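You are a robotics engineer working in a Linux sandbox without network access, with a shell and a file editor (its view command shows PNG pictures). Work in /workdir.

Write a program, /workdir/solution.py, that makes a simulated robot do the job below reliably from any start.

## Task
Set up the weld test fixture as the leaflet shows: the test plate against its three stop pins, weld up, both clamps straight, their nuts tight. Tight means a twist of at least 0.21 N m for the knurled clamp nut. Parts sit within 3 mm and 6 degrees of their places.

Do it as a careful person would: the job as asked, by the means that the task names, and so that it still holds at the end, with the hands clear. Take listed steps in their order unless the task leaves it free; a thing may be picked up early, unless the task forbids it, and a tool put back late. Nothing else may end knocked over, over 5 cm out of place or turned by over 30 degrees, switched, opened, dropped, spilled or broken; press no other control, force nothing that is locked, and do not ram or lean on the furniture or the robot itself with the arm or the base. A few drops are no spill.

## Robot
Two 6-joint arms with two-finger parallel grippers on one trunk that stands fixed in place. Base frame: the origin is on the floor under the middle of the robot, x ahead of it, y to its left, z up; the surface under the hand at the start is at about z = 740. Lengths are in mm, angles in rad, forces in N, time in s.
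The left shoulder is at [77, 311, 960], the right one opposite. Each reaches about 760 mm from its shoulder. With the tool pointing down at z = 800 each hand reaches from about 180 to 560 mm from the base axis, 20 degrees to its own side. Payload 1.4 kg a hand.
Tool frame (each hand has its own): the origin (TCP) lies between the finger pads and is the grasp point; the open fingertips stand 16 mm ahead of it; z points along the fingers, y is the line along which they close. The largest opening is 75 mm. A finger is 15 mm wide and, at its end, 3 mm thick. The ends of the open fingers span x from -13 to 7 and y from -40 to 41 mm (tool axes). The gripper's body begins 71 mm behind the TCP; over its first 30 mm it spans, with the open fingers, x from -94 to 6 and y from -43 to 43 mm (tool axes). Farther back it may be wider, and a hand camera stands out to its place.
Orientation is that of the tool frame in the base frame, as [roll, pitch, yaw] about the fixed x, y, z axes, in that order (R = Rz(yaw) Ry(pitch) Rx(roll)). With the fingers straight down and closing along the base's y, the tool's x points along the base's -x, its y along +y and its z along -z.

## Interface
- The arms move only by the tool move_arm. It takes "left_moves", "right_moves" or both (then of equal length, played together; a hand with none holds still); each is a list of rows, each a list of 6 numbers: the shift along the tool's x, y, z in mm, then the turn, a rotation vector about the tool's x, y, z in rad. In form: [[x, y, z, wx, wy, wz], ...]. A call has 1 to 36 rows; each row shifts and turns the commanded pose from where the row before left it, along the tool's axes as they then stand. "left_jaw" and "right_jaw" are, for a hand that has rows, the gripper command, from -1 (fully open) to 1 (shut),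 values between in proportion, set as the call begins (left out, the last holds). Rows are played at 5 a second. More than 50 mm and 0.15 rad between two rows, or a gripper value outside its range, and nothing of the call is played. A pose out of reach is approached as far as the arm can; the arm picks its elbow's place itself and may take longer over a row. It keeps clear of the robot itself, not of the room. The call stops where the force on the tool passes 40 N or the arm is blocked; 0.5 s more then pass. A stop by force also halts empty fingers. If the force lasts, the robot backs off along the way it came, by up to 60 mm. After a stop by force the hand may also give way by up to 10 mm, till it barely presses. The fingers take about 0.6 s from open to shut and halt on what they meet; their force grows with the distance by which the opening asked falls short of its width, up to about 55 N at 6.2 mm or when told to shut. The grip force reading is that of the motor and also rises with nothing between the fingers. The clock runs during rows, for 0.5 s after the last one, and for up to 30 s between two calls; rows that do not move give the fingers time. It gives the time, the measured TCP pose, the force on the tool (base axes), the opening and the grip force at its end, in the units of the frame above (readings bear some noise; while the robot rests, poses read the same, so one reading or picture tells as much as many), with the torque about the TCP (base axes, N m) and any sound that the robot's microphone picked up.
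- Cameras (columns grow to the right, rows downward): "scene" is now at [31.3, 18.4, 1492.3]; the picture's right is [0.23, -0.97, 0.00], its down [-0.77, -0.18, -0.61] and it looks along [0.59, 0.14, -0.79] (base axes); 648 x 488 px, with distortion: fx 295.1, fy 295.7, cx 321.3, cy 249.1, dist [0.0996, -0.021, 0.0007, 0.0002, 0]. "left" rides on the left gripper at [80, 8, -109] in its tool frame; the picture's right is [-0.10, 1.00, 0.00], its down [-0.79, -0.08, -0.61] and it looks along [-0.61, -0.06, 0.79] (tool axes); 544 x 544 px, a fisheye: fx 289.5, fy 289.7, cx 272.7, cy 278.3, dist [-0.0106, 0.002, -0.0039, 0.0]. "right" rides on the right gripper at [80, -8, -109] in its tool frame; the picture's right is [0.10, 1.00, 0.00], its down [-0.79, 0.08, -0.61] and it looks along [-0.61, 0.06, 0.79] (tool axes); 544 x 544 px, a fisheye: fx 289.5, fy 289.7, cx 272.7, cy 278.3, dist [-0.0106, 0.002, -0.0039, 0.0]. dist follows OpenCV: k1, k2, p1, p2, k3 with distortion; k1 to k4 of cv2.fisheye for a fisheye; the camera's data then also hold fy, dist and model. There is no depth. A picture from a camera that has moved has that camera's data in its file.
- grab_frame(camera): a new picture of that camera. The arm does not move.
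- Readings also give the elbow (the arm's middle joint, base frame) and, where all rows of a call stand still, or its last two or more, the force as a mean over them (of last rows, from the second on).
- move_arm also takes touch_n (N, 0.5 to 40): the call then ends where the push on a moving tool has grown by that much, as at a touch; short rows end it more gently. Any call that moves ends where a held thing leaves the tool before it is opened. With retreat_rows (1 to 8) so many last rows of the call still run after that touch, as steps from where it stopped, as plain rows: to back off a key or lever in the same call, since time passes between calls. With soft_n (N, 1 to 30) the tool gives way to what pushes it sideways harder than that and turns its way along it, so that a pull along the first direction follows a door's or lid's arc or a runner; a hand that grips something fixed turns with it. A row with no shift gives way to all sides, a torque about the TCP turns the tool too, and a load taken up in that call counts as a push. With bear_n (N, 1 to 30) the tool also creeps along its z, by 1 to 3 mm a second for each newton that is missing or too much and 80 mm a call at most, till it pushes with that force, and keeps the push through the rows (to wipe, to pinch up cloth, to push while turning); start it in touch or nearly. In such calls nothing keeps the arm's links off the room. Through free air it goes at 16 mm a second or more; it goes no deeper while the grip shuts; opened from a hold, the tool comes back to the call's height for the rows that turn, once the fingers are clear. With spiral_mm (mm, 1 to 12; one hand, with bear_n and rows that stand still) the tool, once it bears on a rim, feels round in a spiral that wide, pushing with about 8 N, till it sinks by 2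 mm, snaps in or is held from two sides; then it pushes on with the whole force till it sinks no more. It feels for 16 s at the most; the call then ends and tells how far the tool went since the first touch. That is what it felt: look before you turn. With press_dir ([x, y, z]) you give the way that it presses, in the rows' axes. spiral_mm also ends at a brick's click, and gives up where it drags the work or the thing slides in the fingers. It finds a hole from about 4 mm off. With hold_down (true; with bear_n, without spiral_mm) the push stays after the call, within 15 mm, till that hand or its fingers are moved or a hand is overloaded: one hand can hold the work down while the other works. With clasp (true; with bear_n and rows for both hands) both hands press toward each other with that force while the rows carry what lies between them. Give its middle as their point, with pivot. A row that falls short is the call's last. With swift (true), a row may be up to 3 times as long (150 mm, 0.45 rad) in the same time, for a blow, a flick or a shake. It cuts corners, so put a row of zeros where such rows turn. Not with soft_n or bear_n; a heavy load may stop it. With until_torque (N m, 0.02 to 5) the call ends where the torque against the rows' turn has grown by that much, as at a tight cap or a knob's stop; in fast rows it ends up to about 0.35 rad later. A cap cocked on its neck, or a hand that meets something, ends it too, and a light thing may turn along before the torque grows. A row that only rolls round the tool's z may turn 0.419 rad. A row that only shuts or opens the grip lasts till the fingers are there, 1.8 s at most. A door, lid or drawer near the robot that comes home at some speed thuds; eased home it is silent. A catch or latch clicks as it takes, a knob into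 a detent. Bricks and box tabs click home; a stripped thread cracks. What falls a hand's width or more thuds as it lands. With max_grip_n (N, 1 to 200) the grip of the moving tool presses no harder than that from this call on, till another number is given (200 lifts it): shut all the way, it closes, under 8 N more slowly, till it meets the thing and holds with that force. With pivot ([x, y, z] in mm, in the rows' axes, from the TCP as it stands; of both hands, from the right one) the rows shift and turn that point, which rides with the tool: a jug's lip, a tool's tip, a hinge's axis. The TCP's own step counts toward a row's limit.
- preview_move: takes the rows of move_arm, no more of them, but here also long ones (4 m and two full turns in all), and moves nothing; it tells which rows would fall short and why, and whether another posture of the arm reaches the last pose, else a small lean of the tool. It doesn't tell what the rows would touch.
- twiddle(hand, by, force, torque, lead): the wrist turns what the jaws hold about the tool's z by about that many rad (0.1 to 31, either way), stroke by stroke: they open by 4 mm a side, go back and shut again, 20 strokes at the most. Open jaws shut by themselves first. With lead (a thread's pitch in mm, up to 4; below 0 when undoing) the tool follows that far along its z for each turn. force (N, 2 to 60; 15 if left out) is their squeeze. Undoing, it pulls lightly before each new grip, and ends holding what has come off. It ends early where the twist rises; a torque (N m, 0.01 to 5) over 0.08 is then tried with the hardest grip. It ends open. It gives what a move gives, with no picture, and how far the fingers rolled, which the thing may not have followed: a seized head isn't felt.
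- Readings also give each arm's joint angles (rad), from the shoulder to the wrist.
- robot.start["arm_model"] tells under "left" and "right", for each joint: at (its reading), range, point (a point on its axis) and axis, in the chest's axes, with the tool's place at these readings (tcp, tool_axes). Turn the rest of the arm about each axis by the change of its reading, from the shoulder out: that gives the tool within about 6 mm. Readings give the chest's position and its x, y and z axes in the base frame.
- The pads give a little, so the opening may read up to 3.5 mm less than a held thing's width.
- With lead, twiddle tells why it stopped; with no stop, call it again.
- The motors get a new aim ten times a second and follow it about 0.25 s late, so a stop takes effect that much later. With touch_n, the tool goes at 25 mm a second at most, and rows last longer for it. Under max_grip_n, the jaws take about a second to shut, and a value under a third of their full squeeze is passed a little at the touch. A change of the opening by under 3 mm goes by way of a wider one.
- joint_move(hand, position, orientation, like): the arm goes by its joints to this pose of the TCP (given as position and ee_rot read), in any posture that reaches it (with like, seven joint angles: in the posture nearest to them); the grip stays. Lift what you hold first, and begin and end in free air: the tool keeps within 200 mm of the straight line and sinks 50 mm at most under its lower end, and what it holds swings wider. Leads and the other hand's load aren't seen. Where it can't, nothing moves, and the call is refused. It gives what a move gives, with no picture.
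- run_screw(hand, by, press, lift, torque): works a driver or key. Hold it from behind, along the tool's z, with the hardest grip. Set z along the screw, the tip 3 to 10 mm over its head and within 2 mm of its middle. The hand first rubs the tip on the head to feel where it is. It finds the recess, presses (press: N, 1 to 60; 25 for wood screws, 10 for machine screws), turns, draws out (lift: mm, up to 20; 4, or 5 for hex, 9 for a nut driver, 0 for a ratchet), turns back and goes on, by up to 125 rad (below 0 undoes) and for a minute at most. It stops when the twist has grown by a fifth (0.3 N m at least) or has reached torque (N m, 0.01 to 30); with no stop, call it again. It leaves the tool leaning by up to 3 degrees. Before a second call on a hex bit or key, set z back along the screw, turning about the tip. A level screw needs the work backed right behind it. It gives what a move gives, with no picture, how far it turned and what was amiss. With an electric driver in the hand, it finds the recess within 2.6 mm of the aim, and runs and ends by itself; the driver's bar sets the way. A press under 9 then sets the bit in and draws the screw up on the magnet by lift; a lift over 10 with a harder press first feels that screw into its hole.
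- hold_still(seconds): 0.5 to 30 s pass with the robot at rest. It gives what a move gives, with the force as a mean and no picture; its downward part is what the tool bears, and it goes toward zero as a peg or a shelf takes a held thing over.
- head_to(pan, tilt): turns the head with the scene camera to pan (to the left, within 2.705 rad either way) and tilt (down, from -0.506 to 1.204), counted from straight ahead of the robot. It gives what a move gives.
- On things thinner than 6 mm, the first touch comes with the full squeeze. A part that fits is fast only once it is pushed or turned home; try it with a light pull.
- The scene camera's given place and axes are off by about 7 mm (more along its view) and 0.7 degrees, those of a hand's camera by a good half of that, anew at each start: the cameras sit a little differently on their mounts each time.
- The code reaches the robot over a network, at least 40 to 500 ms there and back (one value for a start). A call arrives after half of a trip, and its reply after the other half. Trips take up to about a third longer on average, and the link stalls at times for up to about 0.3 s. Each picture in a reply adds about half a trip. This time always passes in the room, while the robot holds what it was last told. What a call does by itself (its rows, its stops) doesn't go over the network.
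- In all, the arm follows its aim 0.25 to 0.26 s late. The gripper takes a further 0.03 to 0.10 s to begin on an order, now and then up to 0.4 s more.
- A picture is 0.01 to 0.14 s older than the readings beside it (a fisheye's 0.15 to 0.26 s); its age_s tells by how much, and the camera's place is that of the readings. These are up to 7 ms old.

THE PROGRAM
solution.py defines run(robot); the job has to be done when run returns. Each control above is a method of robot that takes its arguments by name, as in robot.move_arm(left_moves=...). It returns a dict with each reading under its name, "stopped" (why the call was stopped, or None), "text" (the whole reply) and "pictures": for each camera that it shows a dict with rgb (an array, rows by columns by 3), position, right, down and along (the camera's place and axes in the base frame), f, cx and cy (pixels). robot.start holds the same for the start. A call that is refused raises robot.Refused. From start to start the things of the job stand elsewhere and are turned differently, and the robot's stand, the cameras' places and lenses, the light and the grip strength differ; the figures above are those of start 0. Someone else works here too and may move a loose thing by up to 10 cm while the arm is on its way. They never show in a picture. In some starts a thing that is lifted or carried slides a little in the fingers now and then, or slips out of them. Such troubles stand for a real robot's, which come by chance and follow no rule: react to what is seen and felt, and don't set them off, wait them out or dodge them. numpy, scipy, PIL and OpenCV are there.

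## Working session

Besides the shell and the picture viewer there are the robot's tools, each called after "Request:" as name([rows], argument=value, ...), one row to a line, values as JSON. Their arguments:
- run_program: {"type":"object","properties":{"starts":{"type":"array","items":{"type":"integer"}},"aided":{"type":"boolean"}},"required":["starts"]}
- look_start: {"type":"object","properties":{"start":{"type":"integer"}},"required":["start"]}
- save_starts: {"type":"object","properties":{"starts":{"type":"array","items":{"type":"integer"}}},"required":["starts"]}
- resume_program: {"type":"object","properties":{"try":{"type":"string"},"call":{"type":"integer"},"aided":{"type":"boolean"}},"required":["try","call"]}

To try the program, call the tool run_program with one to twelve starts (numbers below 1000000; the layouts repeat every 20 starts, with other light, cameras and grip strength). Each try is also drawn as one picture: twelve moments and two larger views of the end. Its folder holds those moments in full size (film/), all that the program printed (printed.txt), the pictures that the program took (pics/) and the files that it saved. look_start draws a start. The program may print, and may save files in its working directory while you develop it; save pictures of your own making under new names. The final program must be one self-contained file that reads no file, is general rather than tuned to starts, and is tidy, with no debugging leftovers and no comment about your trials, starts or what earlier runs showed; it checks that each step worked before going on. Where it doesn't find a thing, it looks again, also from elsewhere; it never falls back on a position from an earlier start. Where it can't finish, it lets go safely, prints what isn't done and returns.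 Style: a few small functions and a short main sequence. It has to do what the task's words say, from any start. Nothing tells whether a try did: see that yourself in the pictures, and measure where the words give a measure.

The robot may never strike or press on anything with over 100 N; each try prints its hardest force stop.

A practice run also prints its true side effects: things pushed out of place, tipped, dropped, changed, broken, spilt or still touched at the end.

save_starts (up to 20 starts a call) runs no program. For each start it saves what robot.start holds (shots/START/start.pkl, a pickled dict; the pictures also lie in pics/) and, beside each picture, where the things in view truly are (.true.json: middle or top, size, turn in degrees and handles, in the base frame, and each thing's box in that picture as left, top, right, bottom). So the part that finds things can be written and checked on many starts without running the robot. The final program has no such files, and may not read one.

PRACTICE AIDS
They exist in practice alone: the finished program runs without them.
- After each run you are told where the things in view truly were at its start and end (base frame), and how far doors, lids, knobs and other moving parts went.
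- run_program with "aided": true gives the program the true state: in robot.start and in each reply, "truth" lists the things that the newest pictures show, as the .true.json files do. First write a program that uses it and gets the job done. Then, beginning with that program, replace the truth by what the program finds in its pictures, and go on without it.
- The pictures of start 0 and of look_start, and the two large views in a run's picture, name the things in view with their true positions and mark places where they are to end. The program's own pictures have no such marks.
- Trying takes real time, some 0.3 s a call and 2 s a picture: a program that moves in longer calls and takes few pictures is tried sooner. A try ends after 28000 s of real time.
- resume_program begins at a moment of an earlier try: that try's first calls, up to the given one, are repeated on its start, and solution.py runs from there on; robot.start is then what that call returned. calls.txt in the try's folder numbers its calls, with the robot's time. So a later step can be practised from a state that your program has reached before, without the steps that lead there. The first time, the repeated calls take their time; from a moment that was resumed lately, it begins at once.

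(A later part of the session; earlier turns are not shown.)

Request:
run_program(starts=[1,3,4,5,6,7,15,19])

```text
start 1: the program ran to its end; ended at 747 s after 443 calls; force stops 0; side effects: none; picture: runs/010_start1/film.png
truly, at the start (base frame, mm): rest button middle [396.0, 329.0, 763.0], turned -109.0 degrees; rest button middle [382.0, 289.0, 763.0], turned -109.0 degrees; rest button middle [369.0, 249.0, 763.0], turned -109.0 degrees; stop pin middle [355.0, 209.0, 767.0], turned -109.0 degrees; stop pin middle [443.0, 312.0, 767.0], turned -109.0 degrees; stop pin middle [429.0, 273.0, 767.0], turned -109.0 degrees; heel post middle [416.0, 233.0, 769.0], turned -109.0 degrees; heel post middle [402.0, 193.0, 769.0], turned -109.0 degrees; welded test plate middle [619.0, 363.0, 747.0], turned -80.0 degrees; strap clamp middle [388.0, -34.0, 746.0], turned -79.0 degrees; thick washer middle [436.0, -214.0, 744.0], turned -98.0 degrees; strap clamp middle [456.0, -11.0, 746.0], turned -104.0 degrees; thick washer middle [587.0, -95.0, 744.0], turned -119.0 degrees; spark shield middle [644.0, -200.0, 785.0], turned -87.0 degrees; knurled clamp nut middle [397.0, -267.0, 750.0], turned -21.0 degrees; knurled clamp nut middle [492.0, -289.0, 750.0], turned 28.0 degrees
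truly, at the end (base frame, mm): rest button middle [557.0, 140.0, 763.0], turned -127.0 degrees; rest button middle [557.0, 60.0, 763.0], turned -138.0 degrees; stop pin middle [548.0, 162.0, 768.0], turned -144.0 degrees; stop pin middle [598.0, 126.0, 767.0], turned -138.0 degrees; stop pin middle [598.0, 74.0, 767.0], turned -127.0 degrees; heel post middle [566.0, 206.0, 769.0], turned -174.0 degrees; heel post middle [566.0, -6.0, 769.0], turned -102.0 degrees; welded test plate middle [563.0, 102.0, 787.0], turned -90.0 degrees; strap clamp middle [388.0, -34.0, 746.0], turned -79.0 degrees; thick washer middle [436.0, -214.0, 744.0], turned -98.0 degrees; strap clamp middle [456.0, -11.0, 746.0], turned -104.0 degrees; thick washer middle [587.0, -95.0, 744.0], turned -119.0 degrees; spark shield middle [644.0, -200.0, 785.0], turned -87.0 degrees; knurled clamp nut middle [397.0, -267.0, 750.0], turned -21.0 degrees; knurled clamp nut middle [492.0, -289.0, 750.0], turned 28.0 degrees; pin rack middle [399.0, 261.0, 751.0], turned -109.0 degrees
Trying again: the plate is not where it was.
Trying again: the plate is not where it was.
Trying again: the plate is not where it was.
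Trying again: the plate is not where it was.
Stopped: the plate could not be set. Not done: plate, clamp, clamp, washer, washer, nut, nut, shield

start 3: the program ran to its end; ended at 779 s after 420 calls; force stops 1, the hardest at 40 N; side effects: none; picture: runs/010_start3/film.png
truly, at the start (base frame, mm): rest button middle [470.0, 337.0, 763.0], turned -125.0 degrees; rest button middle [446.0, 303.0, 763.0], turned -125.0 degrees; rest button middle [422.0, 269.0, 763.0], turned -125.0 degrees; stop pin middle [397.0, 234.0, 767.0], turned -125.0 degrees; stop pin middle [511.0, 308.0, 767.0], turned -125.0 degrees; stop pin middle [487.0, 274.0, 767.0], turned -125.0 degrees; heel post middle [462.0, 240.0, 769.0], turned -125.0 degrees; heel post middle [438.0, 205.0, 769.0], turned -125.0 degrees; welded test plate middle [656.0, 351.0, 747.0], turned -50.0 degrees; strap clamp middle [455.0, -95.0, 746.0], turned -73.0 degrees; thick washer middle [488.0, -285.0, 744.0], turned -123.0 degrees; strap clamp middle [565.0, -150.0, 746.0], turned -91.0 degrees; thick washer middle [580.0, -243.0, 744.0], turned -111.0 degrees; spark shield middle [651.0, -244.0, 785.0], turned -98.0 degrees; knurled clamp nut middle [406.0, -187.0, 750.0], turned 28.0 degrees; knurled clamp nut middle [425.0, -327.0, 750.0], turned 23.0 degrees
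truly, at the end (base frame, mm): rest button middle [557.0, 90.0, 763.0], turned -113.0 degrees; rest button middle [557.0, 10.0, 763.0], turned 167.0 degrees; stop pin middle [547.0, 112.0, 768.0], turned -132.0 degrees; stop pin middle [599.0, 76.0, 767.0], turned -168.0 degrees; stop pin middle [599.0, 24.0, 767.0], turned -175.0 degrees; heel post middle [566.0, 156.0, 769.0], turned -168.0 degrees; heel post middle [566.0, -56.0, 769.0], turned -132.0 degrees; welded test plate middle [564.0, 50.0, 787.0], turned -89.0 degrees; strap clamp middle [455.0, -95.0, 746.0], turned -73.0 degrees; thick washer middle [488.0, -285.0, 744.0], turned -123.0 degrees; strap clamp middle [565.0, -150.0, 746.0], turned -91.0 degrees; thick washer middle [580.0, -243.0, 744.0], turned -111.0 degrees; spark shield middle [651.0, -244.0, 785.0], turned -98.0 degrees; knurled clamp nut middle [406.0, -187.0, 750.0], turned 28.0 degrees; knurled clamp nut middle [425.0, -327.0, 750.0], turned 23.0 degrees; pin rack middle [454.0, 271.0, 751.0], turned -125.0 degrees
Trying again: the plate is not where it was.
Trying again: the plate is not where it was.
Trying again: the plate is not where it was.
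Trying again: the plate is not where it was.
Stopped: the plate could not be set. Not done: plate, clamp, clamp, washer, washer, nut, nut, shield

start 4: the program ran to its end; ended at 2412 s after 1025 calls; force stops 1, the hardest at 40 N; side effects: none; picture: runs/010_start4/film.png
truly, at the start (base frame, mm): rest button middle [485.0, 366.0, 763.0], turned -87.0 degrees; rest button middle [487.0, 324.0, 763.0], turned -87.0 degrees; rest button middle [489.0, 282.0, 763.0], turned -87.0 degrees; stop pin middle [492.0, 240.0, 767.0], turned -87.0 degrees; stop pin middle [534.0, 369.0, 767.0], turned -87.0 degrees; stop pin middle [537.0, 327.0, 767.0], turned -87.0 degrees; heel post middle [539.0, 285.0, 769.0], turned -87.0 degrees; heel post middle [542.0, 243.0, 769.0], turned -87.0 degrees; welded test plate middle [694.0, 289.0, 747.0], turned -69.0 degrees; strap clamp middle [511.0, -231.0, 746.0], turned -82.0 degrees; thick washer middle [397.0, -184.0, 744.0], turned -55.0 degrees; strap clamp middle [574.0, -210.0, 746.0], turned -115.0 degrees; thick washer middle [572.0, -339.0, 744.0], turned -56.0 degrees; spark shield middle [657.0, -307.0, 785.0], turned -103.0 degrees; knurled clamp nut middle [557.0, -427.0, 750.0], turned 8.0 degrees; knurled clamp nut middle [495.0, -396.0, 750.0], turned -21.0 degrees
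truly, at the end (base frame, mm): rest button middle [557.0, -40.0, 763.0], turned -132.0 degrees; stop pin middle [599.0, -26.0, 768.0], turned -115.0 degrees; stop pin middle [599.0, 26.0, 767.0], turned -133.0 degrees; stop pin middle [547.0, 63.0, 768.0], turned -113.0 degrees; heel post middle [566.0, -106.0, 769.0], turned 76.0 degrees; heel post middle [566.0, 106.0, 769.0], turned -131.0 degrees; welded test plate middle [566.0, 2.0, 783.0], turned -90.0 degrees; strap clamp middle [566.0, 80.0, 794.0], turned 91.0 degrees; thick washer middle [566.0, 78.0, 804.0], turned -27.0 degrees; strap clamp middle [565.0, -79.0, 794.0], turned -89.0 degrees; thick washer middle [566.0, -78.0, 804.0], turned -44.0 degrees; spark shield middle [655.0, -309.0, 792.0], turned -118.0 degrees; knurled clamp nut middle [566.0, -78.0, 818.0], turned -9.0 degrees; knurled clamp nut middle [566.0, 78.0, 818.0], turned -27.0 degrees; pin rack middle [465.0, 280.0, 751.0], turned -68.0 degrees
Trying again: the pin has shifted in the fingers.
Trying again: the pin is not where it was.
Trying again: the post is not where it was.
Trying again: the washer is not where it was.
Trying again: the shield is not where it was.
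Trying again: the shield is not where it was.
Trying again: the shield is not where it was.
Trying again: the shield is not to be found.
Stopped: the shield could not be set. Not done: shield

start 5: the program ran to its end; ended at 606 s after 329 calls; force stops 0; side effects: none; picture: runs/010_start5/film.png
truly, at the start (base frame, mm): rest button middle [389.0, 329.0, 763.0], turned -100.0 degrees; rest button middle [381.0, 288.0, 763.0], turned -100.0 degrees; rest button middle [374.0, 246.0, 763.0], turned -100.0 degrees; stop pin middle [367.0, 205.0, 767.0], turned -100.0 degrees; stop pin middle [438.0, 320.0, 767.0], turned -100.0 degrees; stop pin middle [431.0, 279.0, 767.0], turned -100.0 degrees; heel post middle [424.0, 238.0, 769.0], turned -100.0 degrees; heel post middle [416.0, 196.0, 769.0], turned -100.0 degrees; welded test plate middle [665.0, 368.0, 747.0], turned -78.0 degrees; strap clamp middle [418.0, -2.0, 746.0], turned -60.0 degrees; thick washer middle [440.0, -145.0, 744.0], turned -86.0 degrees; strap clamp middle [527.0, -111.0, 746.0], turned -67.0 degrees; thick washer middle [584.0, -126.0, 744.0], turned -122.0 degrees; spark shield middle [690.0, -197.0, 785.0], turned -87.0 degrees; knurled clamp nut middle [373.0, -146.0, 750.0], turned 27.0 degrees; knurled clamp nut middle [513.0, -299.0, 750.0], turned -22.0 degrees
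truly, at the end (base frame, mm): rest button middle [389.0, 329.0, 763.0], turned -100.0 degrees; rest button middle [325.0, -44.0, 749.0], turned -1.0 degrees; rest button middle [557.0, 60.0, 763.0], turned -126.0 degrees; stop pin middle [367.0, 205.0, 767.0], turned -100.0 degrees; stop pin middle [438.0, 320.0, 767.0], turned -100.0 degrees; stop pin middle [431.0, 279.0, 767.0], turned -100.0 degrees; heel post middle [424.0, 238.0, 769.0], turned -100.0 degrees; heel post middle [416.0, 196.0, 769.0], turned -100.0 degrees; welded test plate middle [665.0, 368.0, 747.0], turned -78.0 degrees; strap clamp middle [418.0, -2.0, 746.0], turned -60.0 degrees; thick washer middle [440.0, -145.0, 744.0], turned -86.0 degrees; strap clamp middle [527.0, -111.0, 746.0], turned -67.0 degrees; thick washer middle [584.0, -126.0, 744.0], turned -122.0 degrees; spark shield middle [690.0, -197.0, 785.0], turned -87.0 degrees; knurled clamp nut middle [373.0, -146.0, 750.0], turned 27.0 degrees; knurled clamp nut middle [513.0, -299.0, 750.0], turned -22.0 degrees
Trying again: the button is not where it was.
Trying again: the button is not where it was.
Trying again: the button is not to be found.
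Trying again: the button is out of reach.
Stopped: the button could not be set. Not done: button, button, pin, pin, pin, post, post, plate, clamp, clamp, washer, washer, nut, nut, shield

start 6: the program ran to its end; ended at 2092 s after 946 calls; force stops 0; side effects: none; picture: runs/010_start6/film.png
truly, at the start (base frame, mm): rest button middle [435.0, 316.0, 763.0], turned -56.0 degrees; rest button middle [459.0, 281.0, 763.0], turned -56.0 degrees; rest button middle [482.0, 246.0, 763.0], turned -56.0 degrees; stop pin middle [506.0, 211.0, 767.0], turned -56.0 degrees; stop pin middle [477.0, 344.0, 767.0], turned -56.0 degrees; stop pin middle [500.0, 309.0, 767.0], turned -56.0 degrees; heel post middle [524.0, 274.0, 769.0], turned -56.0 degrees; heel post middle [547.0, 239.0, 769.0], turned -56.0 degrees; welded test plate middle [652.0, 212.0, 747.0], turned -103.0 degrees; strap clamp middle [370.0, -103.0, 746.0], turned -75.0 degrees; thick washer middle [386.0, -213.0, 744.0], turned -63.0 degrees; strap clamp middle [455.0, -145.0, 746.0], turned -93.0 degrees; thick washer middle [471.0, -258.0, 744.0], turned -66.0 degrees; spark shield middle [651.0, -303.0, 785.0], turned -90.0 degrees; knurled clamp nut middle [628.0, -424.0, 750.0], turned 1.0 degrees; knurled clamp nut middle [524.0, -238.0, 750.0], turned 25.0 degrees
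truly, at the end (base frame, mm): rest button middle [557.0, -40.0, 763.0], turned -102.0 degrees; stop pin middle [598.0, -26.0, 767.0], turned -75.0 degrees; stop pin middle [599.0, 26.0, 768.0], turned -106.0 degrees; stop pin middle [547.0, 63.0, 768.0], turned -64.0 degrees; heel post middle [566.0, -106.0, 769.0], turned -48.0 degrees; heel post middle [566.0, 106.0, 769.0], turned -97.0 degrees; welded test plate middle [567.0, 0.0, 783.0], turned 87.0 degrees; strap clamp middle [566.0, -79.0, 794.0], turned -90.0 degrees; thick washer middle [567.0, 77.0, 804.0], turned -34.0 degrees; strap clamp middle [566.0, 80.0, 794.0], turned 90.0 degrees; thick washer middle [565.0, -78.0, 804.0], turned -44.0 degrees; spark shield middle [637.0, 0.0, 799.0], turned -90.0 degrees; knurled clamp nut middle [566.0, -78.0, 818.0], turned -58.0 degrees; knurled clamp nut middle [566.0, 78.0, 818.0], turned -1.0 degrees; pin rack middle [491.0, 278.0, 751.0], turned -56.0 degrees
Trying again: the plate is not where it was.
Trying again: the clamp is not where it was.
The fixture is set up.

start 7: the program ran to its end; ended at 1902 s after 893 calls; force stops 0; side effects: none; picture: runs/010_start7/film.png
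truly, at the start (base frame, mm): rest button middle [441.0, 333.0, 763.0], turned -75.0 degrees; rest button middle [452.0, 292.0, 763.0], turned -75.0 degrees; rest button middle [463.0, 252.0, 763.0], turned -75.0 degrees; stop pin middle [473.0, 211.0, 767.0], turned -75.0 degrees; stop pin middle [490.0, 346.0, 767.0], turned -75.0 degrees; stop pin middle [500.0, 305.0, 767.0], turned -75.0 degrees; heel post middle [511.0, 264.0, 769.0], turned -75.0 degrees; heel post middle [522.0, 224.0, 769.0], turned -75.0 degrees; welded test plate middle [640.0, 220.0, 747.0], turned -113.0 degrees; strap clamp middle [449.0, -209.0, 746.0], turned -77.0 degrees; thick washer middle [465.0, -288.0, 744.0], turned -109.0 degrees; strap clamp middle [535.0, -195.0, 746.0], turned -86.0 degrees; thick washer middle [565.0, -339.0, 744.0], turned -127.0 degrees; spark shield middle [635.0, -279.0, 785.0], turned -101.0 degrees; knurled clamp nut middle [455.0, -354.0, 750.0], turned -36.0 degrees; knurled clamp nut middle [557.0, -405.0, 750.0], turned -27.0 degrees
truly, at the end (base frame, mm): rest button middle [557.0, -40.0, 763.0], turned -120.0 degrees; rest button middle [557.0, 40.0, 763.0], turned -53.0 degrees; stop pin middle [599.0, -26.0, 767.0], turned -102.0 degrees; stop pin middle [599.0, 26.0, 768.0], turned -115.0 degrees; stop pin middle [547.0, 63.0, 767.0], turned -83.0 degrees; heel post middle [566.0, -106.0, 769.0], turned -53.0 degrees; heel post middle [566.0, 106.0, 769.0], turned -119.0 degrees; welded test plate middle [567.0, 0.0, 783.0], turned 88.0 degrees; strap clamp middle [566.0, -79.0, 794.0], turned -89.0 degrees; thick washer middle [566.0, 77.0, 804.0], turned -74.0 degrees; strap clamp middle [567.0, 80.0, 794.0], turned 91.0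 degrees; thick washer middle [566.0, -77.0, 804.0], turned -100.0 degrees; spark shield middle [635.0, 0.0, 799.0], turned -90.0 degrees; knurled clamp nut middle [566.0, 78.0, 818.0], turned -46.0 degrees; knurled clamp nut middle [566.0, -78.0, 818.0], turned -47.0 degrees; pin rack middle [481.0, 278.0, 751.0], turned -75.0 degrees
Trying again: the plate is not where it was.
Trying again: the clamp is not where it was.
Trying again: the shield is not where it was.
The fixture is set up.

start 15: the program ran to its end; ended at 733 s after 435 calls; force stops 0; side effects: none; picture: runs/010_start15/film.png
truly, at the start (base frame, mm): rest button middle [402.0, 319.0, 763.0], turned -75.0 degrees; rest button middle [412.0, 278.0, 763.0], turned -75.0 degrees; rest button middle [423.0, 237.0, 763.0], turned -75.0 degrees; stop pin middle [434.0, 197.0, 767.0], turned -75.0 degrees; stop pin middle [450.0, 331.0, 767.0], turned -75.0 degrees; stop pin middle [461.0, 291.0, 767.0], turned -75.0 degrees; heel post middle [471.0, 250.0, 769.0], turned -75.0 degrees; heel post middle [482.0, 209.0, 769.0], turned -75.0 degrees; welded test plate middle [640.0, 220.0, 747.0], turned -88.0 degrees; strap clamp middle [445.0, -108.0, 746.0], turned -108.0 degrees; thick washer middle [389.0, -210.0, 744.0], turned -113.0 degrees; strap clamp middle [450.0, -211.0, 746.0], turned -89.0 degrees; thick washer middle [540.0, -263.0, 744.0], turned -118.0 degrees; spark shield middle [689.0, -261.0, 785.0], turned -86.0 degrees; knurled clamp nut middle [432.0, -331.0, 750.0], turned 8.0 degrees; knurled clamp nut middle [580.0, -406.0, 750.0], turned -4.0 degrees
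truly, at the end (base frame, mm): rest button middle [557.0, -40.0, 763.0], turned -120.0 degrees; rest button middle [557.0, 40.0, 763.0], turned -112.0 degrees; stop pin middle [598.0, -26.0, 767.0], turned -95.0 degrees; stop pin middle [598.0, 26.0, 767.0], turned -120.0 degrees; stop pin middle [548.0, 62.0, 768.0], turned -64.0 degrees; heel post middle [566.0, -106.0, 769.0], turned -42.0 degrees; heel post middle [566.0, 106.0, 769.0], turned -120.0 degrees; welded test plate middle [562.0, 0.0, 787.0], turned -88.0 degrees; strap clamp middle [445.0, -108.0, 746.0], turned -108.0 degrees; thick washer middle [389.0, -210.0, 744.0], turned -113.0 degrees; strap clamp middle [450.0, -211.0, 746.0], turned -89.0 degrees; thick washer middle [540.0, -263.0, 744.0], turned -118.0 degrees; spark shield middle [689.0, -261.0, 785.0], turned -86.0 degrees; knurled clamp nut middle [432.0, -331.0, 750.0], turned 8.0 degrees; knurled clamp nut middle [580.0, -406.0, 750.0], turned -4.0 degrees; pin rack middle [442.0, 264.0, 751.0], turned -75.0 degrees
Trying again: the plate is not where it was.
Trying again: the plate is not where it was.
Trying again: the plate is not where it was.
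Trying again: the plate is not where it was.
Stopped: the plate could not be set. Not done: plate, clamp, clamp, washer, washer, nut, nut, shield

start 19: the program ran to its end; ended at 2358 s after 1015 calls; force stops 0; side effects: none; picture: runs/010_start19/film.png
truly, at the start (base frame, mm): rest button middle [472.0, 342.0, 763.0], turned -109.0 degrees; rest button middle [458.0, 302.0, 763.0], turned -109.0 degrees; rest button middle [445.0, 263.0, 763.0], turned -109.0 degrees; stop pin middle [431.0, 223.0, 767.0], turned -109.0 degrees; stop pin middle [519.0, 326.0, 767.0], turned -109.0 degrees; stop pin middle [506.0, 286.0, 767.0], turned -109.0 degrees; heel post middle [492.0, 246.0, 769.0], turned -109.0 degrees; heel post middle [478.0, 207.0, 769.0], turned -109.0 degrees; welded test plate middle [699.0, 274.0, 747.0], turned -79.0 degrees; strap clamp middle [542.0, -166.0, 746.0], turned -77.0 degrees; thick washer middle [479.0, -197.0, 744.0], turned -78.0 degrees; strap clamp middle [601.0, -183.0, 746.0], turned -90.0 degrees; thick washer middle [599.0, -289.0, 744.0], turned -116.0 degrees; spark shield middle [700.0, -267.0, 785.0], turned -85.0 degrees; knurled clamp nut middle [412.0, -264.0, 750.0], turned -10.0 degrees; knurled clamp nut middle [487.0, -278.0, 750.0], turned 16.0 degrees
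truly, at the end (base frame, mm): rest button middle [607.0, 90.0, 763.0], turned -102.0 degrees; rest button middle [607.0, 10.0, 763.0], turned -132.0 degrees; stop pin middle [597.0, 113.0, 768.0], turned -161.0 degrees; stop pin middle [649.0, 76.0, 767.0], turned -102.0 degrees; stop pin middle [649.0, 24.0, 768.0], turned -133.0 degrees; heel post middle [616.0, 156.0, 769.0], turned -156.0 degrees; heel post middle [616.0, -56.0, 769.0], turned -97.0 degrees; welded test plate middle [617.0, 52.0, 783.0], turned -89.0 degrees; strap clamp middle [617.0, 129.0, 794.0], turned 90.0 degrees; thick washer middle [616.0, 128.0, 804.0], turned -42.0 degrees; strap clamp middle [616.0, -29.0, 794.0], turned -91.0 degrees; thick washer middle [615.0, -27.0, 804.0], turned -96.0 degrees; spark shield middle [689.0, 50.0, 799.0], turned 90.0 degrees; knurled clamp nut middle [616.0, 128.0, 818.0], turned -27.0 degrees; knurled clamp nut middle [616.0, -28.0, 818.0], turned -22.0 degrees; pin rack middle [475.0, 274.0, 751.0], turned -109.0 degrees
Trying again: the plate is not where it was.
Trying again: the plate is not where it was.
The fixture is set up.
```

```bash
cd /workdir; for s in 1 6; do echo == $s; awk '/STEP plate/{f=1} /TROUBLE/{if(f&&++n==2){print;exit}} /STEP clamp/{exit} f' runs/010_start$s/log.txt | grep -v -e '^ ' -e travel -e watch -e ' look' | cut -c1-170 ; done; for s in 3 7 15 19; do echo == $s; grep -e 'plan plate' -e 'set down' -e TROUBLE -e STOPPED -e 'plate goal' runs/010_start$s/log.txt | awk '$1>270 && $1<450'| cut -c1-150; done
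```

```text
== 1
315 STEP plate [ 0.  0. 14.]
315   drag 3.97729874720068 [0 0 4] h18 t39
321   refit plate 0.81/122 [ 1.7 -1.1 -0.3  0.   0.   0.1] [616.6 358.1 739.7]
324   refit plate 0.77/103 [-0.4 -0.6  0.   0.   0.  -0.2] [616.3 357.5 739.7]
326   at grasp [-0.2 -0.4  1.5 -0.  -0.2  0. ] [0.4 0.4 1.7]
327   closed [ 0.6  0.2  1.   0.1 -0.4  0.1] [7.1 2.7 1.9] 49.6
331   plan plate left take 0.8 on 1.3 direct 2.1 from [574 353 745] h-36 t37 to [557  93 780] h-90 t36 True
334   refit plate 0.41/66 [ 6.2 -4.8  0.1 -0.  -0.  17.4] [580.1 348.2 740.9]
334 TROUBLE the plate is not where it was ['do_step', 'set_plate', 'bring', 'grip']
339   presence [('shield', '0.38'), ('rack', '0.63'), ('clamp', '0.60'), ('clamp', '0.49'), ('washer', '0.32'), ('washer', '0.17'), ('nut', '0.26'), ('nut', '0.30')]
341   find nut [('0.07', array([ 497., -582.])), ('0.05', array([ 564., -566.])), ('0.05', array([ 564., -566.]))]
341   find nut [('0.07', array([ 497., -582.])), ('0.05', array([ 564., -566.])), ('0.05', array([ 564., -566.]))]
343   find nut []
343   find nut []
345   find nut [('0.05', array([ 519., -589.])), ('0.05', array([ 568., -579.])), ('0.25', array([ 484., -289.]))]
345   MOVED nut [ 1. -0.  0.  0. -0.  0.]
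345   find nut [('0.05', array([ 519., -589.])), ('0.05', array([ 568., -579.]))]
348   find nut [('0.02', array([ 543., -569.])), ('0.21', array([ 388., -269.])), ('0.02', array([ 573., -562.])), ('0.03', array([ 580., -562.]))]
348   MOVED nut [-1.3 -0.6 -0.   0.  -0.  -0.4]
351   refit plate 0.84/131 [ 8.6 -1.7 -2.8 -0.   0.  17.2] [582.5 351.3 738. ]
351   plan plate left take 1.1 on 1.3 direct 2.4 from [582 351 742] h-19 t37 to [557  93 780] h-90 t36 True
354   refit plate 0.75/101 [-0.6 -0.2  1.3  0.  -0.   0.4] [581.9 351.1 739.3]
357   refit plate 0.18/23 [ 4.1 -3.3  3.  -0.  -0.  -0. ] [586.  347.8 742.3]
357 TROUBLE the plate is not where it was ['do_step', 'set_plate', 'bring', 'grip']
== 6
282 STEP plate [ 0.  0. 14.]
282   drag 18.9622894213554 [ 4 -3  6] h-30 t18
288   refit plate 0.86/119 [ 2.3 -2.4 -1.7 -0.  -0.   0.6] [655.6 223.2 738.3]
291   refit plate 0.89/137 [-1.6 -1.1  0.3 -0.   0.  -0.1] [654.1 222.1 738.6]
295   at grasp [ 4.  -1.4  2.5 -0.3 -0.9 -0.1] [-6.4  2.7  1.7]
296   closed [ 3.5 -0.4  2.9  0.  -1.1 -0.1] [ 4.8 -1.7  2.7] 49.8
299   drag 9.286113538959992 [0 0 5] h-30 t39
303   refit plate 0.33/41 [ -3.9   9.9  -0.1  -0.    0.  -28.3] [643.2 212.4 741.2]
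303 TROUBLE the plate is not where it was ['do_step', 'set_plate', 'bring', 'drag_nearer', 'grip']
308   presence [('shield', '0.47'), ('rack', '0.77'), ('clamp', '0.72'), ('clamp', '0.68'), ('nut', '0.28'), ('nut', '0.26'), ('washer', '0.30'), ('washer', '0.29')]
310   find nut [('0.28', array([ 529., -227.])), ('0.28', array([ 529., -227.])), ('0.19', array([ 636., -412.])), ('-0.15', array([784.,   9.]))]
310   MOVED nut [ 0.5  0.2  0.   0.  -0.  -0.1]
310   find nut [('0.19', array([ 636., -412.])), ('-0.15', array([784.,   9.]))]
310   MOVED nut [ 0.6  0.5  0.   0.  -0.  -0. ]
313   refit plate 0.12/17 [-2.7  8.9 -0.4 -0.  -0.  -2.2] [644.3 211.4 741. ]
317   refit plate 0.13/20 [ 0.2 -1.4 -0.2  0.  -0.  -1.8] [569.    9.4 775.8]
317   find plate [('0.68', array([652., 212.])), ('0.67', array([652., 212.]))]
320   find plate [('0.69', array([652., 212.])), ('0.68', array([652., 212.]))]
323   FOUND [652.3 212.  740. ] [0. 0. 1.]
323   plan plate left take 2.6 on 1.0 direct 3.7 from [645 205 745] h43 t39 to [565  18 781] h-86 t39 True
328   refit plate 0.88/115 [ 2.2  0.9 -0.4 -0.   0.   0.1] [654.5 213.  739.6]
331   refit plate 0.81/101 [ 0.4  1.2 -0.3  0.   0.   0.1] [654.9 214.2 739.3]
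335   at grasp [-1.5  0.3 -0.9  0.   0.   0.3] [ 5.3 -2.5  1.9]
336   closed [-0.8  0.7 -0.9  0.1  0.1  0.5] [ 6.2 -2.   1.6] 49.6
337   plate goal [ -3.5  -3.    0.8  -4.7  -0.  180. ]
342   measure plate 1.5 0.58/86 [ 1.4 -0.1  0.1 -0.1 -0.  -0. ]
342   measure plate 5 0.58/87 [ 1.4 -0.1  0.1 -0.1 -0.   0. ]
342   measure plate 12 0.58/86 [ 1.4 -0.1  0.1 -0.1 -0.   0. ]
344   set down [-1.  -0.8 -1.2 -0.3  0.5  0.6] [ 4.7 -1.3 -0.3]
349   refit plate 0.76/177 [-3.5 -1.1 -0.   0.  -0.   0.5] [561.8   6.6 776. ]
349   gaps [7.1 7.6 4.5] [-7.  -4.2 -0.   0.  -0.   0.5]
349   push plate right 10.8 mm cost 0.7 [-10  -2  -5] h19 t45
359   short 5.9
360   short 4.5
361   short 3.8
362   short 3.0
363   pushed [ 8.3  0.8 -1.8 -0.2  1.3  0.3] [-8.6 -4.   1.5]
367   refit plate 0.76/159 [-0.5 -4.5  0.  -0.   0.  -1. ] [568.3   6.3 776. ]
367   refit plate 0.76/158 [-0.5  0.1 -0.  -0.   0.  -1. ] [568.3   6.3 776. ]
367   refit plate 0.77/157 [ 6.5 -0.1 -0.  -0.   0.  -1.5] [568.2   6.5 776. ]
367   gaps [1.2 0.3 4.2] [-0.5 -4.3 -0.  -0.  -0.  -1.1]
367   push plate right 7.7 mm cost 1.6 [-4 -8 -6] h49 t54
375   short 4.8
376   short 3.7
377   short 3.3
378   short 1.8
379   pushed [ 2.7  6.5 -1.1 -0.7  0.2 -0.6] [-3.1 -2.7  1.3]
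383   refit plate 0.76/201 [-0.7 -0.3  0.   0.   0.  -3.4] [568.   10.5 776. ]
383   refit plate 0.76/202 [-0.7  3.9  0.   0.   0.  -3.4] [568.   10.5 776. ]
383   refit plate 0.76/202 [-0.2  4.   0.   0.   0.  -2.3] [568.   10.5 776. ]
383   gaps [ 2.4 -0.6 -0.6] [-0.7 -0.3 -0.  -0.   0.  -3.4]
383   push plate right 4.4 mm cost 0.7 [-10  -2  -5] h19 t45
391   short 2.7
392   short 3.0
393   short 3.1
394   short 2.9
395   pushed [ 2.7  0.2 -1.5 -0.1  0.9  0.2] [-5.5 -2.2  1.3]
399   refit plate 0.74/154 [ 0.5 -0.2  0.  -0.  -0.  -2.5] [569.2  10.6 776. ]
399   refit plate 0.72/152 [ 0.5 -0.8  0.  -0.  -0.  -2.5] [569.2  10.6 776. ]
399   refit plate 0.72/152 [ 1.2  0.1  0.  -0.  -0.   0.8] [569.2  10.6 776. ]
399   gaps [ 0.9 -1.3 -0.4] [ 0.5 -0.2  0.  -0.  -0.  -2.5]
399   push plate right 3.3 mm cost 0.7 [-10  -2  -5] h19 t45
406   short 2.4
407   short 2.3
408   short 2.1
409   short 2.1
410   pushed [ 1.6  0.3 -1.9 -0.1  1.   0.2] [-5.7 -2.7  1.4]
414   refit plate 0.78/168 [ 0.6  0.  -0.  -0.  -0.  -2.4] [569.3  10.8 776. ]
414   refit plate 0.77/167 [ 0.6 -0.4  0.  -0.  -0.  -2.4] [569.3  10.8 776. ]
414   refit plate 0.77/167 [ 0.1  0.2 -0.  -0.   0.   0. ] [569.3  10.8 776. ]
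414   gaps [ 0.8 -1.4 -0.6] [ 0.6  0.  -0.  -0.  -0.  -2.4]
414   RESULT plate [ 0.6  0.  -0.  -0.  -0.  -2.4]
414 CHECKPOINT plate
== 3
291   plan plate left take 1.2 on 1.3 direct 2.5 from [635 336 744] h-49 t48 to [549  36 781] h-89 t48 True
304   plate goal [ -3.4  -3.1   0.    0.   -0.  180. ]
313   set down [-1.6 -1.6  3.6 -0.7  0.6  0.4] [9.9 0.2 3.1]
318 TROUBLE the plate is not where it was ['do_step', 'seat_plate', 'inspect']
346   plan plate right take 6.2 on 2.2 direct 8.4 from [566  59 766] h87 t51 to [549  36 783] h84 t52 True
352 TROUBLE the plate is not where it was ['do_step', 'set_plate', 'bring', 'grip']
377   plan plate right take 3.3 on 4.3 direct 7.6 from [566  50 766] h84 t48 to [548  26 784] h78 t50 True
383 TROUBLE the plate is not where it was ['do_step', 'set_plate', 'bring', 'grip']
385 STOPPED stopped in row 6 (right hand): the force on the tool passed its limit at 40 N (the readings are from after the stop); the commanded pose i
410   plan plate right take 6.8 on 2.2 direct 9.0 from [565  59 766] h86 t51 to [549  36 783] h84 t52 True
416 TROUBLE the plate is not where it was ['do_step', 'set_plate', 'bring', 'grip']
== 7
311   plan plate left take 0.9 on 1.0 direct 1.9 from [642 236 744] h22 t39 to [564  11 781] h-87 t39 True
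315 TROUBLE the plate is not where it was ['do_step', 'set_plate', 'bring', 'grip']
335   plan plate left take 0.6 on 1.0 direct 1.6 from [648 235 744] h4 t39 to [564  11 781] h-87 t39 True
347   plate goal [ -3.5  -3.    0.8  -4.7   0.  180. ]
356   set down [-0.7 -2.3  0.9 -0.6  0.4 -0.1] [0.3 0.9 1.1]
426   set down [-0.1  0.2  0.3 -0.1  0.2  0.1] [0.6 2.1 6.2]
== 15
328   plan plate left take 0.8 on 1.1 direct 1.9 from [600 228 745] h-42 t43 to [565   1 781] h-87 t42 True
340   plate goal [ -3.5  -3.    0.8  -4.7   0.  180. ]
347   set down [-4.4  1.8  2.9  0.4  1.9  1. ] [-9.4  3.9  6.3]
352 TROUBLE the plate is not where it was ['do_step', 'seat_plate', 'inspect']
379 TROUBLE the plate is not where it was ['do_step', 'set_plate', 'bring', 'drag_nearer', 'grip']
404 TROUBLE the plate is not where it was ['do_step', 'set_plate', 'bring', 'drag_nearer', 'grip']
431 TROUBLE the plate is not where it was ['do_step', 'set_plate', 'bring', 'drag_nearer', 'grip']
== 19
332   plan plate left take 0.8 on 2.1 direct 2.9 from [653 285 744] h-34 t40 to [604  55 783] h-79 t40 True
335 TROUBLE the plate is not where it was ['do_step', 'set_plate', 'bring', 'grip']
356   plan plate left take 0.5 on 2.2 direct 2.8 from [607 290 745] h-5 t39 to [604  55 783] h-79 t40 True
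359 TROUBLE the plate is not where it was ['do_step', 'set_plate', 'bring', 'grip']
413   plan plate left take 0.5 on 2.2 direct 2.7 from [665 285 744] h-5 t39 to [604  55 783] h-79 t40 True
425   plate goal [ -3.7  -3.    2.3 -14.1   0.1 179.5]
433   set down [-3.4  1.5  3.7  0.4  1.2  0.6] [ 9.3 -2.5  6.1]
```

```bash
cd /workdir && awk '$1>=328 && $1<=365' runs/010_start15/log.txt | cut -c1-150;  awk '$1>=298 && $1<=318' runs/010_start3/log.txt | cut -c1-150; rm -f tmp/a.png; python3 dev/replay.py 010_start15 335 352
```

```text
328   plan plate left take 0.8 on 1.1 direct 1.9 from [600 228 745] h-42 t43 to [565   1 781] h-87 t42 True
328   travel left [596.  232.2 823.5] top 824 merit 6.5
331   look left 0.82/142 [ 0.1  0.5  0.4  0.  -0.1  0. ]
331   refit plate 0.84/115 [ 5.2 -1.5 -0.8  0.   0.  17.4] [605.6 226.8 739.5]
331   travel left [600.2 229.2 777.4] top 824 merit 4.0
334   look left 0.64/72 [ 0.2  0.1  0.  -0.  -0.1  0. ]
334   refit plate 0.84/106 [ 0.7 -0.8 -0.  -0.   0.  -0. ] [606.3 226.  739.5]
338   at grasp [-0.5 -0.8  0.6 -0.2 -0.1 -0.2] [-0.2 -0.1  0.8]
339   closed [-0.5 -0.8  0.4 -0.2 -0.1 -0.2] [-0.9  0.   1.9] 49.6
340   plate goal [ -3.5  -3.    0.8  -4.7   0.  180. ]
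340   travel left [562.9   6.7 813.4] top 880 merit 4.0
341   watch 70 92 0.53
341   travel right [475.  -67.8 901.2] top 990 merit 10.0
344   look right 0.81/188 [-0.1 -0.5  0.4  0.   0.   0. ]
345   look left 0.76/181 [-1.6 -0.6 -1.7  0.2  0.1 -0. ]
345   measure plate 1.5 0.56/74 [-0.6  0.7  0.3  0.5  0.5  0.1]
345   measure plate 5 0.55/73 [-0.4  0.8  0.4  1.2  0.3 -0.4]
345   measure plate 12 0.53/70 [-0.6  0.8  0.4  0.9  0.1 -0.2]
347   set down [-4.4  1.8  2.9  0.4  1.9  1. ] [-9.4  3.9  6.3]
351   look left 0.76/231 [ 0.9  1.4 -0.1 -0.  -0.1  0.1]
352   look right 0.79/210 [-0.1  0.   0.   0.   0.   0. ]
352   refit plate 0.29/66 [-0.3  2.9  0.   0.  -0.   1.5] [564.4   3.9 776. ]
352 TROUBLE the plate is not where it was ['do_step', 'seat_plate', 'inspect']
354   travel left [260. 460. 990.] top 990 merit 5.3
356   travel right [ 260. -460.  990.] top 990 merit 10.0
359   presence [('shield', '0.45'), ('rack', '0.72'), ('clamp', '0.67'), ('clamp', '0.56'), ('nut', '0.38'), ('nut', '0.35'), ('washer', '0.30'), ('wa
360   travel left [560.3   3.6 858.9] top 980 merit 10.0
364   look left 0.86/305 [ 0.3  0.7  0.5  0.  -0.1  0.1]
364   refit plate 0.35/54 [-1.   1.9  1.8 -0.   0.   4.3] [563.8   2.9 777.8]
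364   travel left [563.8   6.6 858.9] top 859 merit 10.0
298   look left 0.73/73 [-0.1 -0.   0.2 -0.  -0.  -0. ]
298   refit plate 0.79/91 [0.1 0.1 0.2 0.  0.  0.2] [636.  341.3 740. ]
302   at grasp [ 1.3 -0.1  0.2 -0.1 -0.  -0.2] [ 0.  -0.7  1.6]
303   closed [ 1.  -0.7  0.2 -0.4 -0.   0.1] [-0.9  0.   0.1] 49.7
304   plate goal [ -3.4  -3.1   0.    0.   -0.  180. ]
304   travel left [549.5  41.9 811.8] top 880 merit 4.0
304   travel right [ 260. -460.  990.] top 990 merit 10.0
307   watch 70 100 0.53
307   travel right [464.4 -31.4 904.7] top 990 merit 10.0
310   look right 0.74/177 [ 1.9 -2.5  0.1  0.   0.  -0.3]
311   look left 0.80/152 [-1.1 -0.3 -1.6  0.1  0.2  0. ]
311   measure plate 1.5 0.53/65 [ 0.4  0.8  1.4  0.6  0.1 -0. ]
311   measure plate 5 0.54/65 [ 0.4  0.7  1.5  0.6  0.1 -0. ]
311   measure plate 12 0.55/67 [ 0.4  0.7  1.5  0.6  0.1 -0. ]
313   set down [-1.6 -1.6  3.6 -0.7  0.6  0.4] [9.9 0.2 3.1]
317   look left 0.74/193 [ 0.9  2.   0.3 -0.1 -0.1  0.2]
318   look right 0.75/200 [-0.1  0.   0.   0.   0.   0. ]
318   refit plate 0.34/58 [ 1.3  2.6 -0.  -0.   0.  -0.2] [550.7  38.5 776. ]
318 TROUBLE the plate is not where it was ['do_step', 'seat_plate', 'inspect']
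Trying again: the plate is not where it was.
```

View /workdir/tmp/a.png

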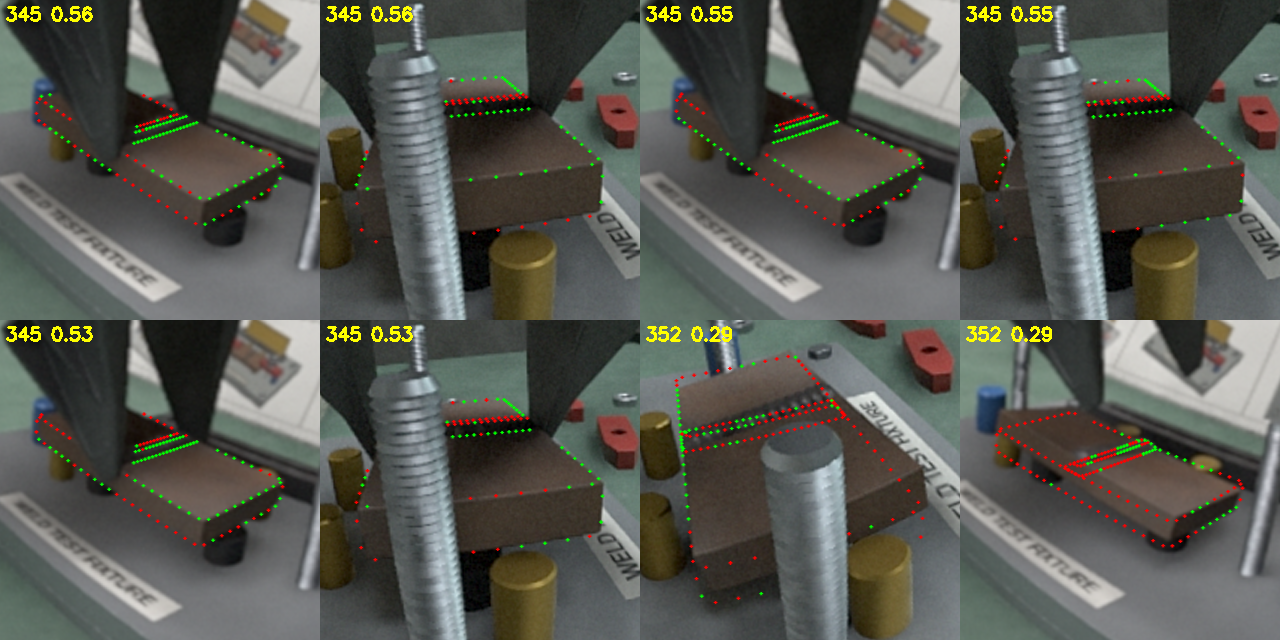

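```bash
cd /workdir && awk '/STEP button/{f=1} f' runs/010_start5/log.txt | grep -v -e travel -e watch -e ' look' -e 'find nut' -e 'MOVED nut'| cut -c1-175 | head -70
```

```text
61 STEP button [ -9. -40.   0.]
61   plan button left take 0.6 on 0.5 direct 1.2 from [382 253 767] h-21 t39 to [569  68 767] h-47 t39 True
65   refit rack 0.85/381 [ 3.2 -3.2 -1.8 -0.  -0.   0.6] [413.4 266.5 760.2]
65   refit button 0.76/32 [-0.3  0.3 -0.   0.   0.  -0. ] [385.2 249.8 760.2]
68   refit rack 0.85/331 [ 1.6 -0.6 -0.5  0.  -0.  -0.4] [415.1 265.8 759.7]
68   refit button 0.53/21 [-0.3  0.1  0.  -0.   0.  -0. ] [386.4 249.4 759.7]
72   at grasp [ 0.1  1.  -0.1 -0.   0.2  0. ] [-0.1  0.7  1.7]
73   closed [-0.3  0.3 -0.4  0.1  0.   0. ] [-0.5 -0.7 -0.1] 16.5
80   measure button 1.5 0.84/32 [-1.3  1.9  1.4  0.2  0.2 -0. ]
84   measure button 0.7 0.75/30 [-0.3  0.4  0.2  0.  -0.   0. ]
84   hover [ 0.1  0.5 15.8  0.2  0.2 -0.2] [-2.8  1.2 -0.2]
85   down [ 3.8 -1.8 12.1 -0.3 -0.8 -0.1] [ 3.3 -2.2  5.3]
90   measure button 0.7 0.69/29 [ 0.  -0.1  0.2 -0.2 -0.2  0. ]
90   hover [-0.5 -0.  14.6 -0.2  0.  -0.2] [ 2.8 -1.1 -1.3]
91   down [ 3.6 -1.8 11.9 -0.6 -0.9 -0.2] [-7.4  2.4  5.1]
96   measure button 0.7 0.65/27 [-0.1  0.1  0.1 -0.2 -0.1  0. ]
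96   hover [-0.3  0.2 14.  -0.2  0.1 -0.1] [-0.1 -0.5 -2.3]
97   down [ 2.3 -1.5 11.6 -0.6 -0.9 -0.2] [-0.6  0.7  4.5]
102   measure button 0.7 0.76/30 [ 0.8 -1.  -0.9 -0.4 -0.4  0. ]
102   hover [-1.6  1.7 15.6 -0.5 -0.2 -0.1] [ 0.4  0.1 -2.5]
103   down [ 3.4 -2.6 11.4 -0.5 -0.8 -0.2] [0.  0.7 4.8]
108   measure button 0.7 0.92/40 [ 1.1 -1.4 -1.1 -0.2 -0.2  0. ]
108   hover [ 1.  -0.  17.2 -0.3  0.2 -0.2] [-3.   1.1  0.3]
109   down [ 2.3 -1.3 11.2 -0.3 -0.7 -0.1] [-0.4  1.   3.6]
114   measure button 0.7 0.88/41 [ 0.3 -0.4 -0.3  0.2  0.2  0. ]
114   hover [ 2.5  0.8 15.   0.1  0.2 -0.1] [-1.9  1.6 -0.1]
115   down [ 0.7 -0.6  7.4  0.1  0.2 -0.1] [ 0.4 -0.3  1.7]
116   home [ 0.2 -0.5 -0.7  0.1  0.3 -0.2] [-10.4   3.7   2.1]
121   refit button 0.89/64 [ 0.6 -0.4 -0.1  0.   0.  -0. ] [569.4  67.8 761.9]
121   RESULT button [ 0.6 -0.4 -0.1  0.   0.  -0. ]
121 CHECKPOINT button
121 STEP button [12.  0.  0.]
121   plan button left take 0.4 on 0.4 direct 0.9 from [394 290 765] h-3 t36 to [589 108 767] h-17 t36 True
125   refit rack 0.84/360 [-2.7  2.   1.6  0.  -0.   0.1] [412.4 267.8 761.3]
125   refit button 0.80/35 [-0.2 -0.  -0.   0.   0.   0. ] [390.7 292.4 761.3]
128   refit rack 0.87/305 [ 0.1 -0.1  0.1  0.  -0.  -0.3] [412.5 267.8 761.4]
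128   refit button 0.85/35 [ 0.3 -0.  -0.   0.   0.  -0. ] [391.3 292.5 761.4]
131   at grasp [ 0.7  0.1  0.7 -0.2 -0.1  0.1] [0.2 0.3 2. ]
132   closed [ 0.8  0.   0.8 -0.3 -0.1  0.2] [-0.7 -0.4  0.4] 16.5
134 STOPPED stopped in row 12 (left hand): the held thing left the tool; the commanded pose is now the measured one
134 SOUND heard: thud
139   presence [('shield', '0.45'), ('rack', '0.54'), ('plate', '0.79'), ('clamp', '0.70'), ('clamp', '0.69'), ('nut', '0.24'), ('washer', '0.18'), ('nut', '0.17'), ('washer',
145   refit button 0.27/12 [-2.2 -3.1 -0.5 -0.  -0.  -0. ] [523.6 199.9 851.3]
148   refit button 0.11/4 [ 2.5  2.7  0.8  0.   0.  -0. ] [591.9 111.2 762.8]
148   find button [('0.29', array([490., 306.])), ('0.29', array([490., 306.])), ('-0.03', array([557., 194.])), ('-0.11', array([564.,  64.]))]
151   find button [('0.36', array([489., 306.])), ('0.32', array([489., 306.])), ('0.33', array([489., 306.])), ('-0.09', array([629., 151.]))]
154   FOUND [489.  305.7 754. ] [-0.  0. -1.]
154   plan button left take 0.9 on 31.8 direct inf from [485 306 745] h-6 t9 to [337 -37 745] h-48 t9 False
158   refit button 0.83/41 [ 1.3 -0.9 -1.   0.  -0.  -1.7] [490.3 304.9 753. ]
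161   refit button 0.79/43 [ 1.2 -0.6 -1.   0.   0.  -0.4] [491.5 304.2 751.9]
163   at grasp [ 0.3 -0.2  0.4 -0.  -0.2  0.2] [-0.4 -0.9  1.6]
164   closed [-0.2 -0.1 -0.1  0.   0.2  0.3] [-3.9  0.9  0.2] 16.5
168   set down [-0.5  0.1 -1.2  0.1  0.2 -0. ] [-1.8  2.4  1. ]
170   plan button right take 7.9 on 21.1 direct inf from [340 -40 745] h-72 t33 to [339 -31 749] h96 t57 False
176   refit button 0.94/25 [-2.4  6.2  0.5 -0.   0.   0. ] [337.6 -33.8 754.5]
179   refit button 0.87/31 [ 0.1  0.2 -0.2  0.   0.  -0. ] [337.7 -33.6 754.3]
183   at grasp [ 0.3 -0.9  3.7 -0.5  0.   0. ] [-2.  -2.   4.7]
184   closed [-0.4 -2.1  3.8 -0.8  0.2  0.1] [-1.   0.9  2. ] 16.5
188   set down [0.3 1.  0.3 0.2 0.1 0.1] [-2.2 -1.   4.2]
190   plan button right take 2.3 on 1.0 direct 3.3 from [339 -35 749] h-84 t30 to [589 108 767] h1 t60 True
194   refit button 0.68/30 [-1.5 -2.9  0.5 -0.  -0.  -0.7] [338.5 -42.9 749.6]
197   refit button 0.66/31 [-0.1  0.1  0.3 -0.   0.   0.2] [338.4 -42.8 749.8]
199   at grasp [-0.   0.4  1.1  0.1  0.2  0.1] [-2.2 -5.4  1.4]
200   closed [-0.2 -0.2  0.9  0.   0.2  0.1] [-1.1 -2.2  1. ] 16.5
202 STOPPED stopped in row 3 (right hand): the held thing left the tool; the commanded pose is now the measured one
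207   presence [('shield', '0.45'), ('rack', '0.53'), ('plate', '0.79'), ('clamp', '0.69'), ('clamp', '0.70'), ('nut', '0.19'), ('washer', '0.13'), ('nut', '0.18'), ('washer',
216   refit button 0.09/4 [-0.1  2.4 -1.6 -0.  -0.  -0.1] [335.6 -44.1 782.1]
219   refit button 0.09/3 [ 2.8  2.1  1.1  0.   0.  -0. ] [592.2 110.6 763.1]
219   find button [('0.10', array([339., -36.])), ('0.10', array([339., -36.])), ('0.10', array([339., -36.])), ('-0.06', array([ 511., -273.]))]
222   find button [('0.08', array([339., -36.])), ('0.08', array([339., -36.])), ('0.08', array([339., -36.])), ('0.08', array([339., -36.]))]
```

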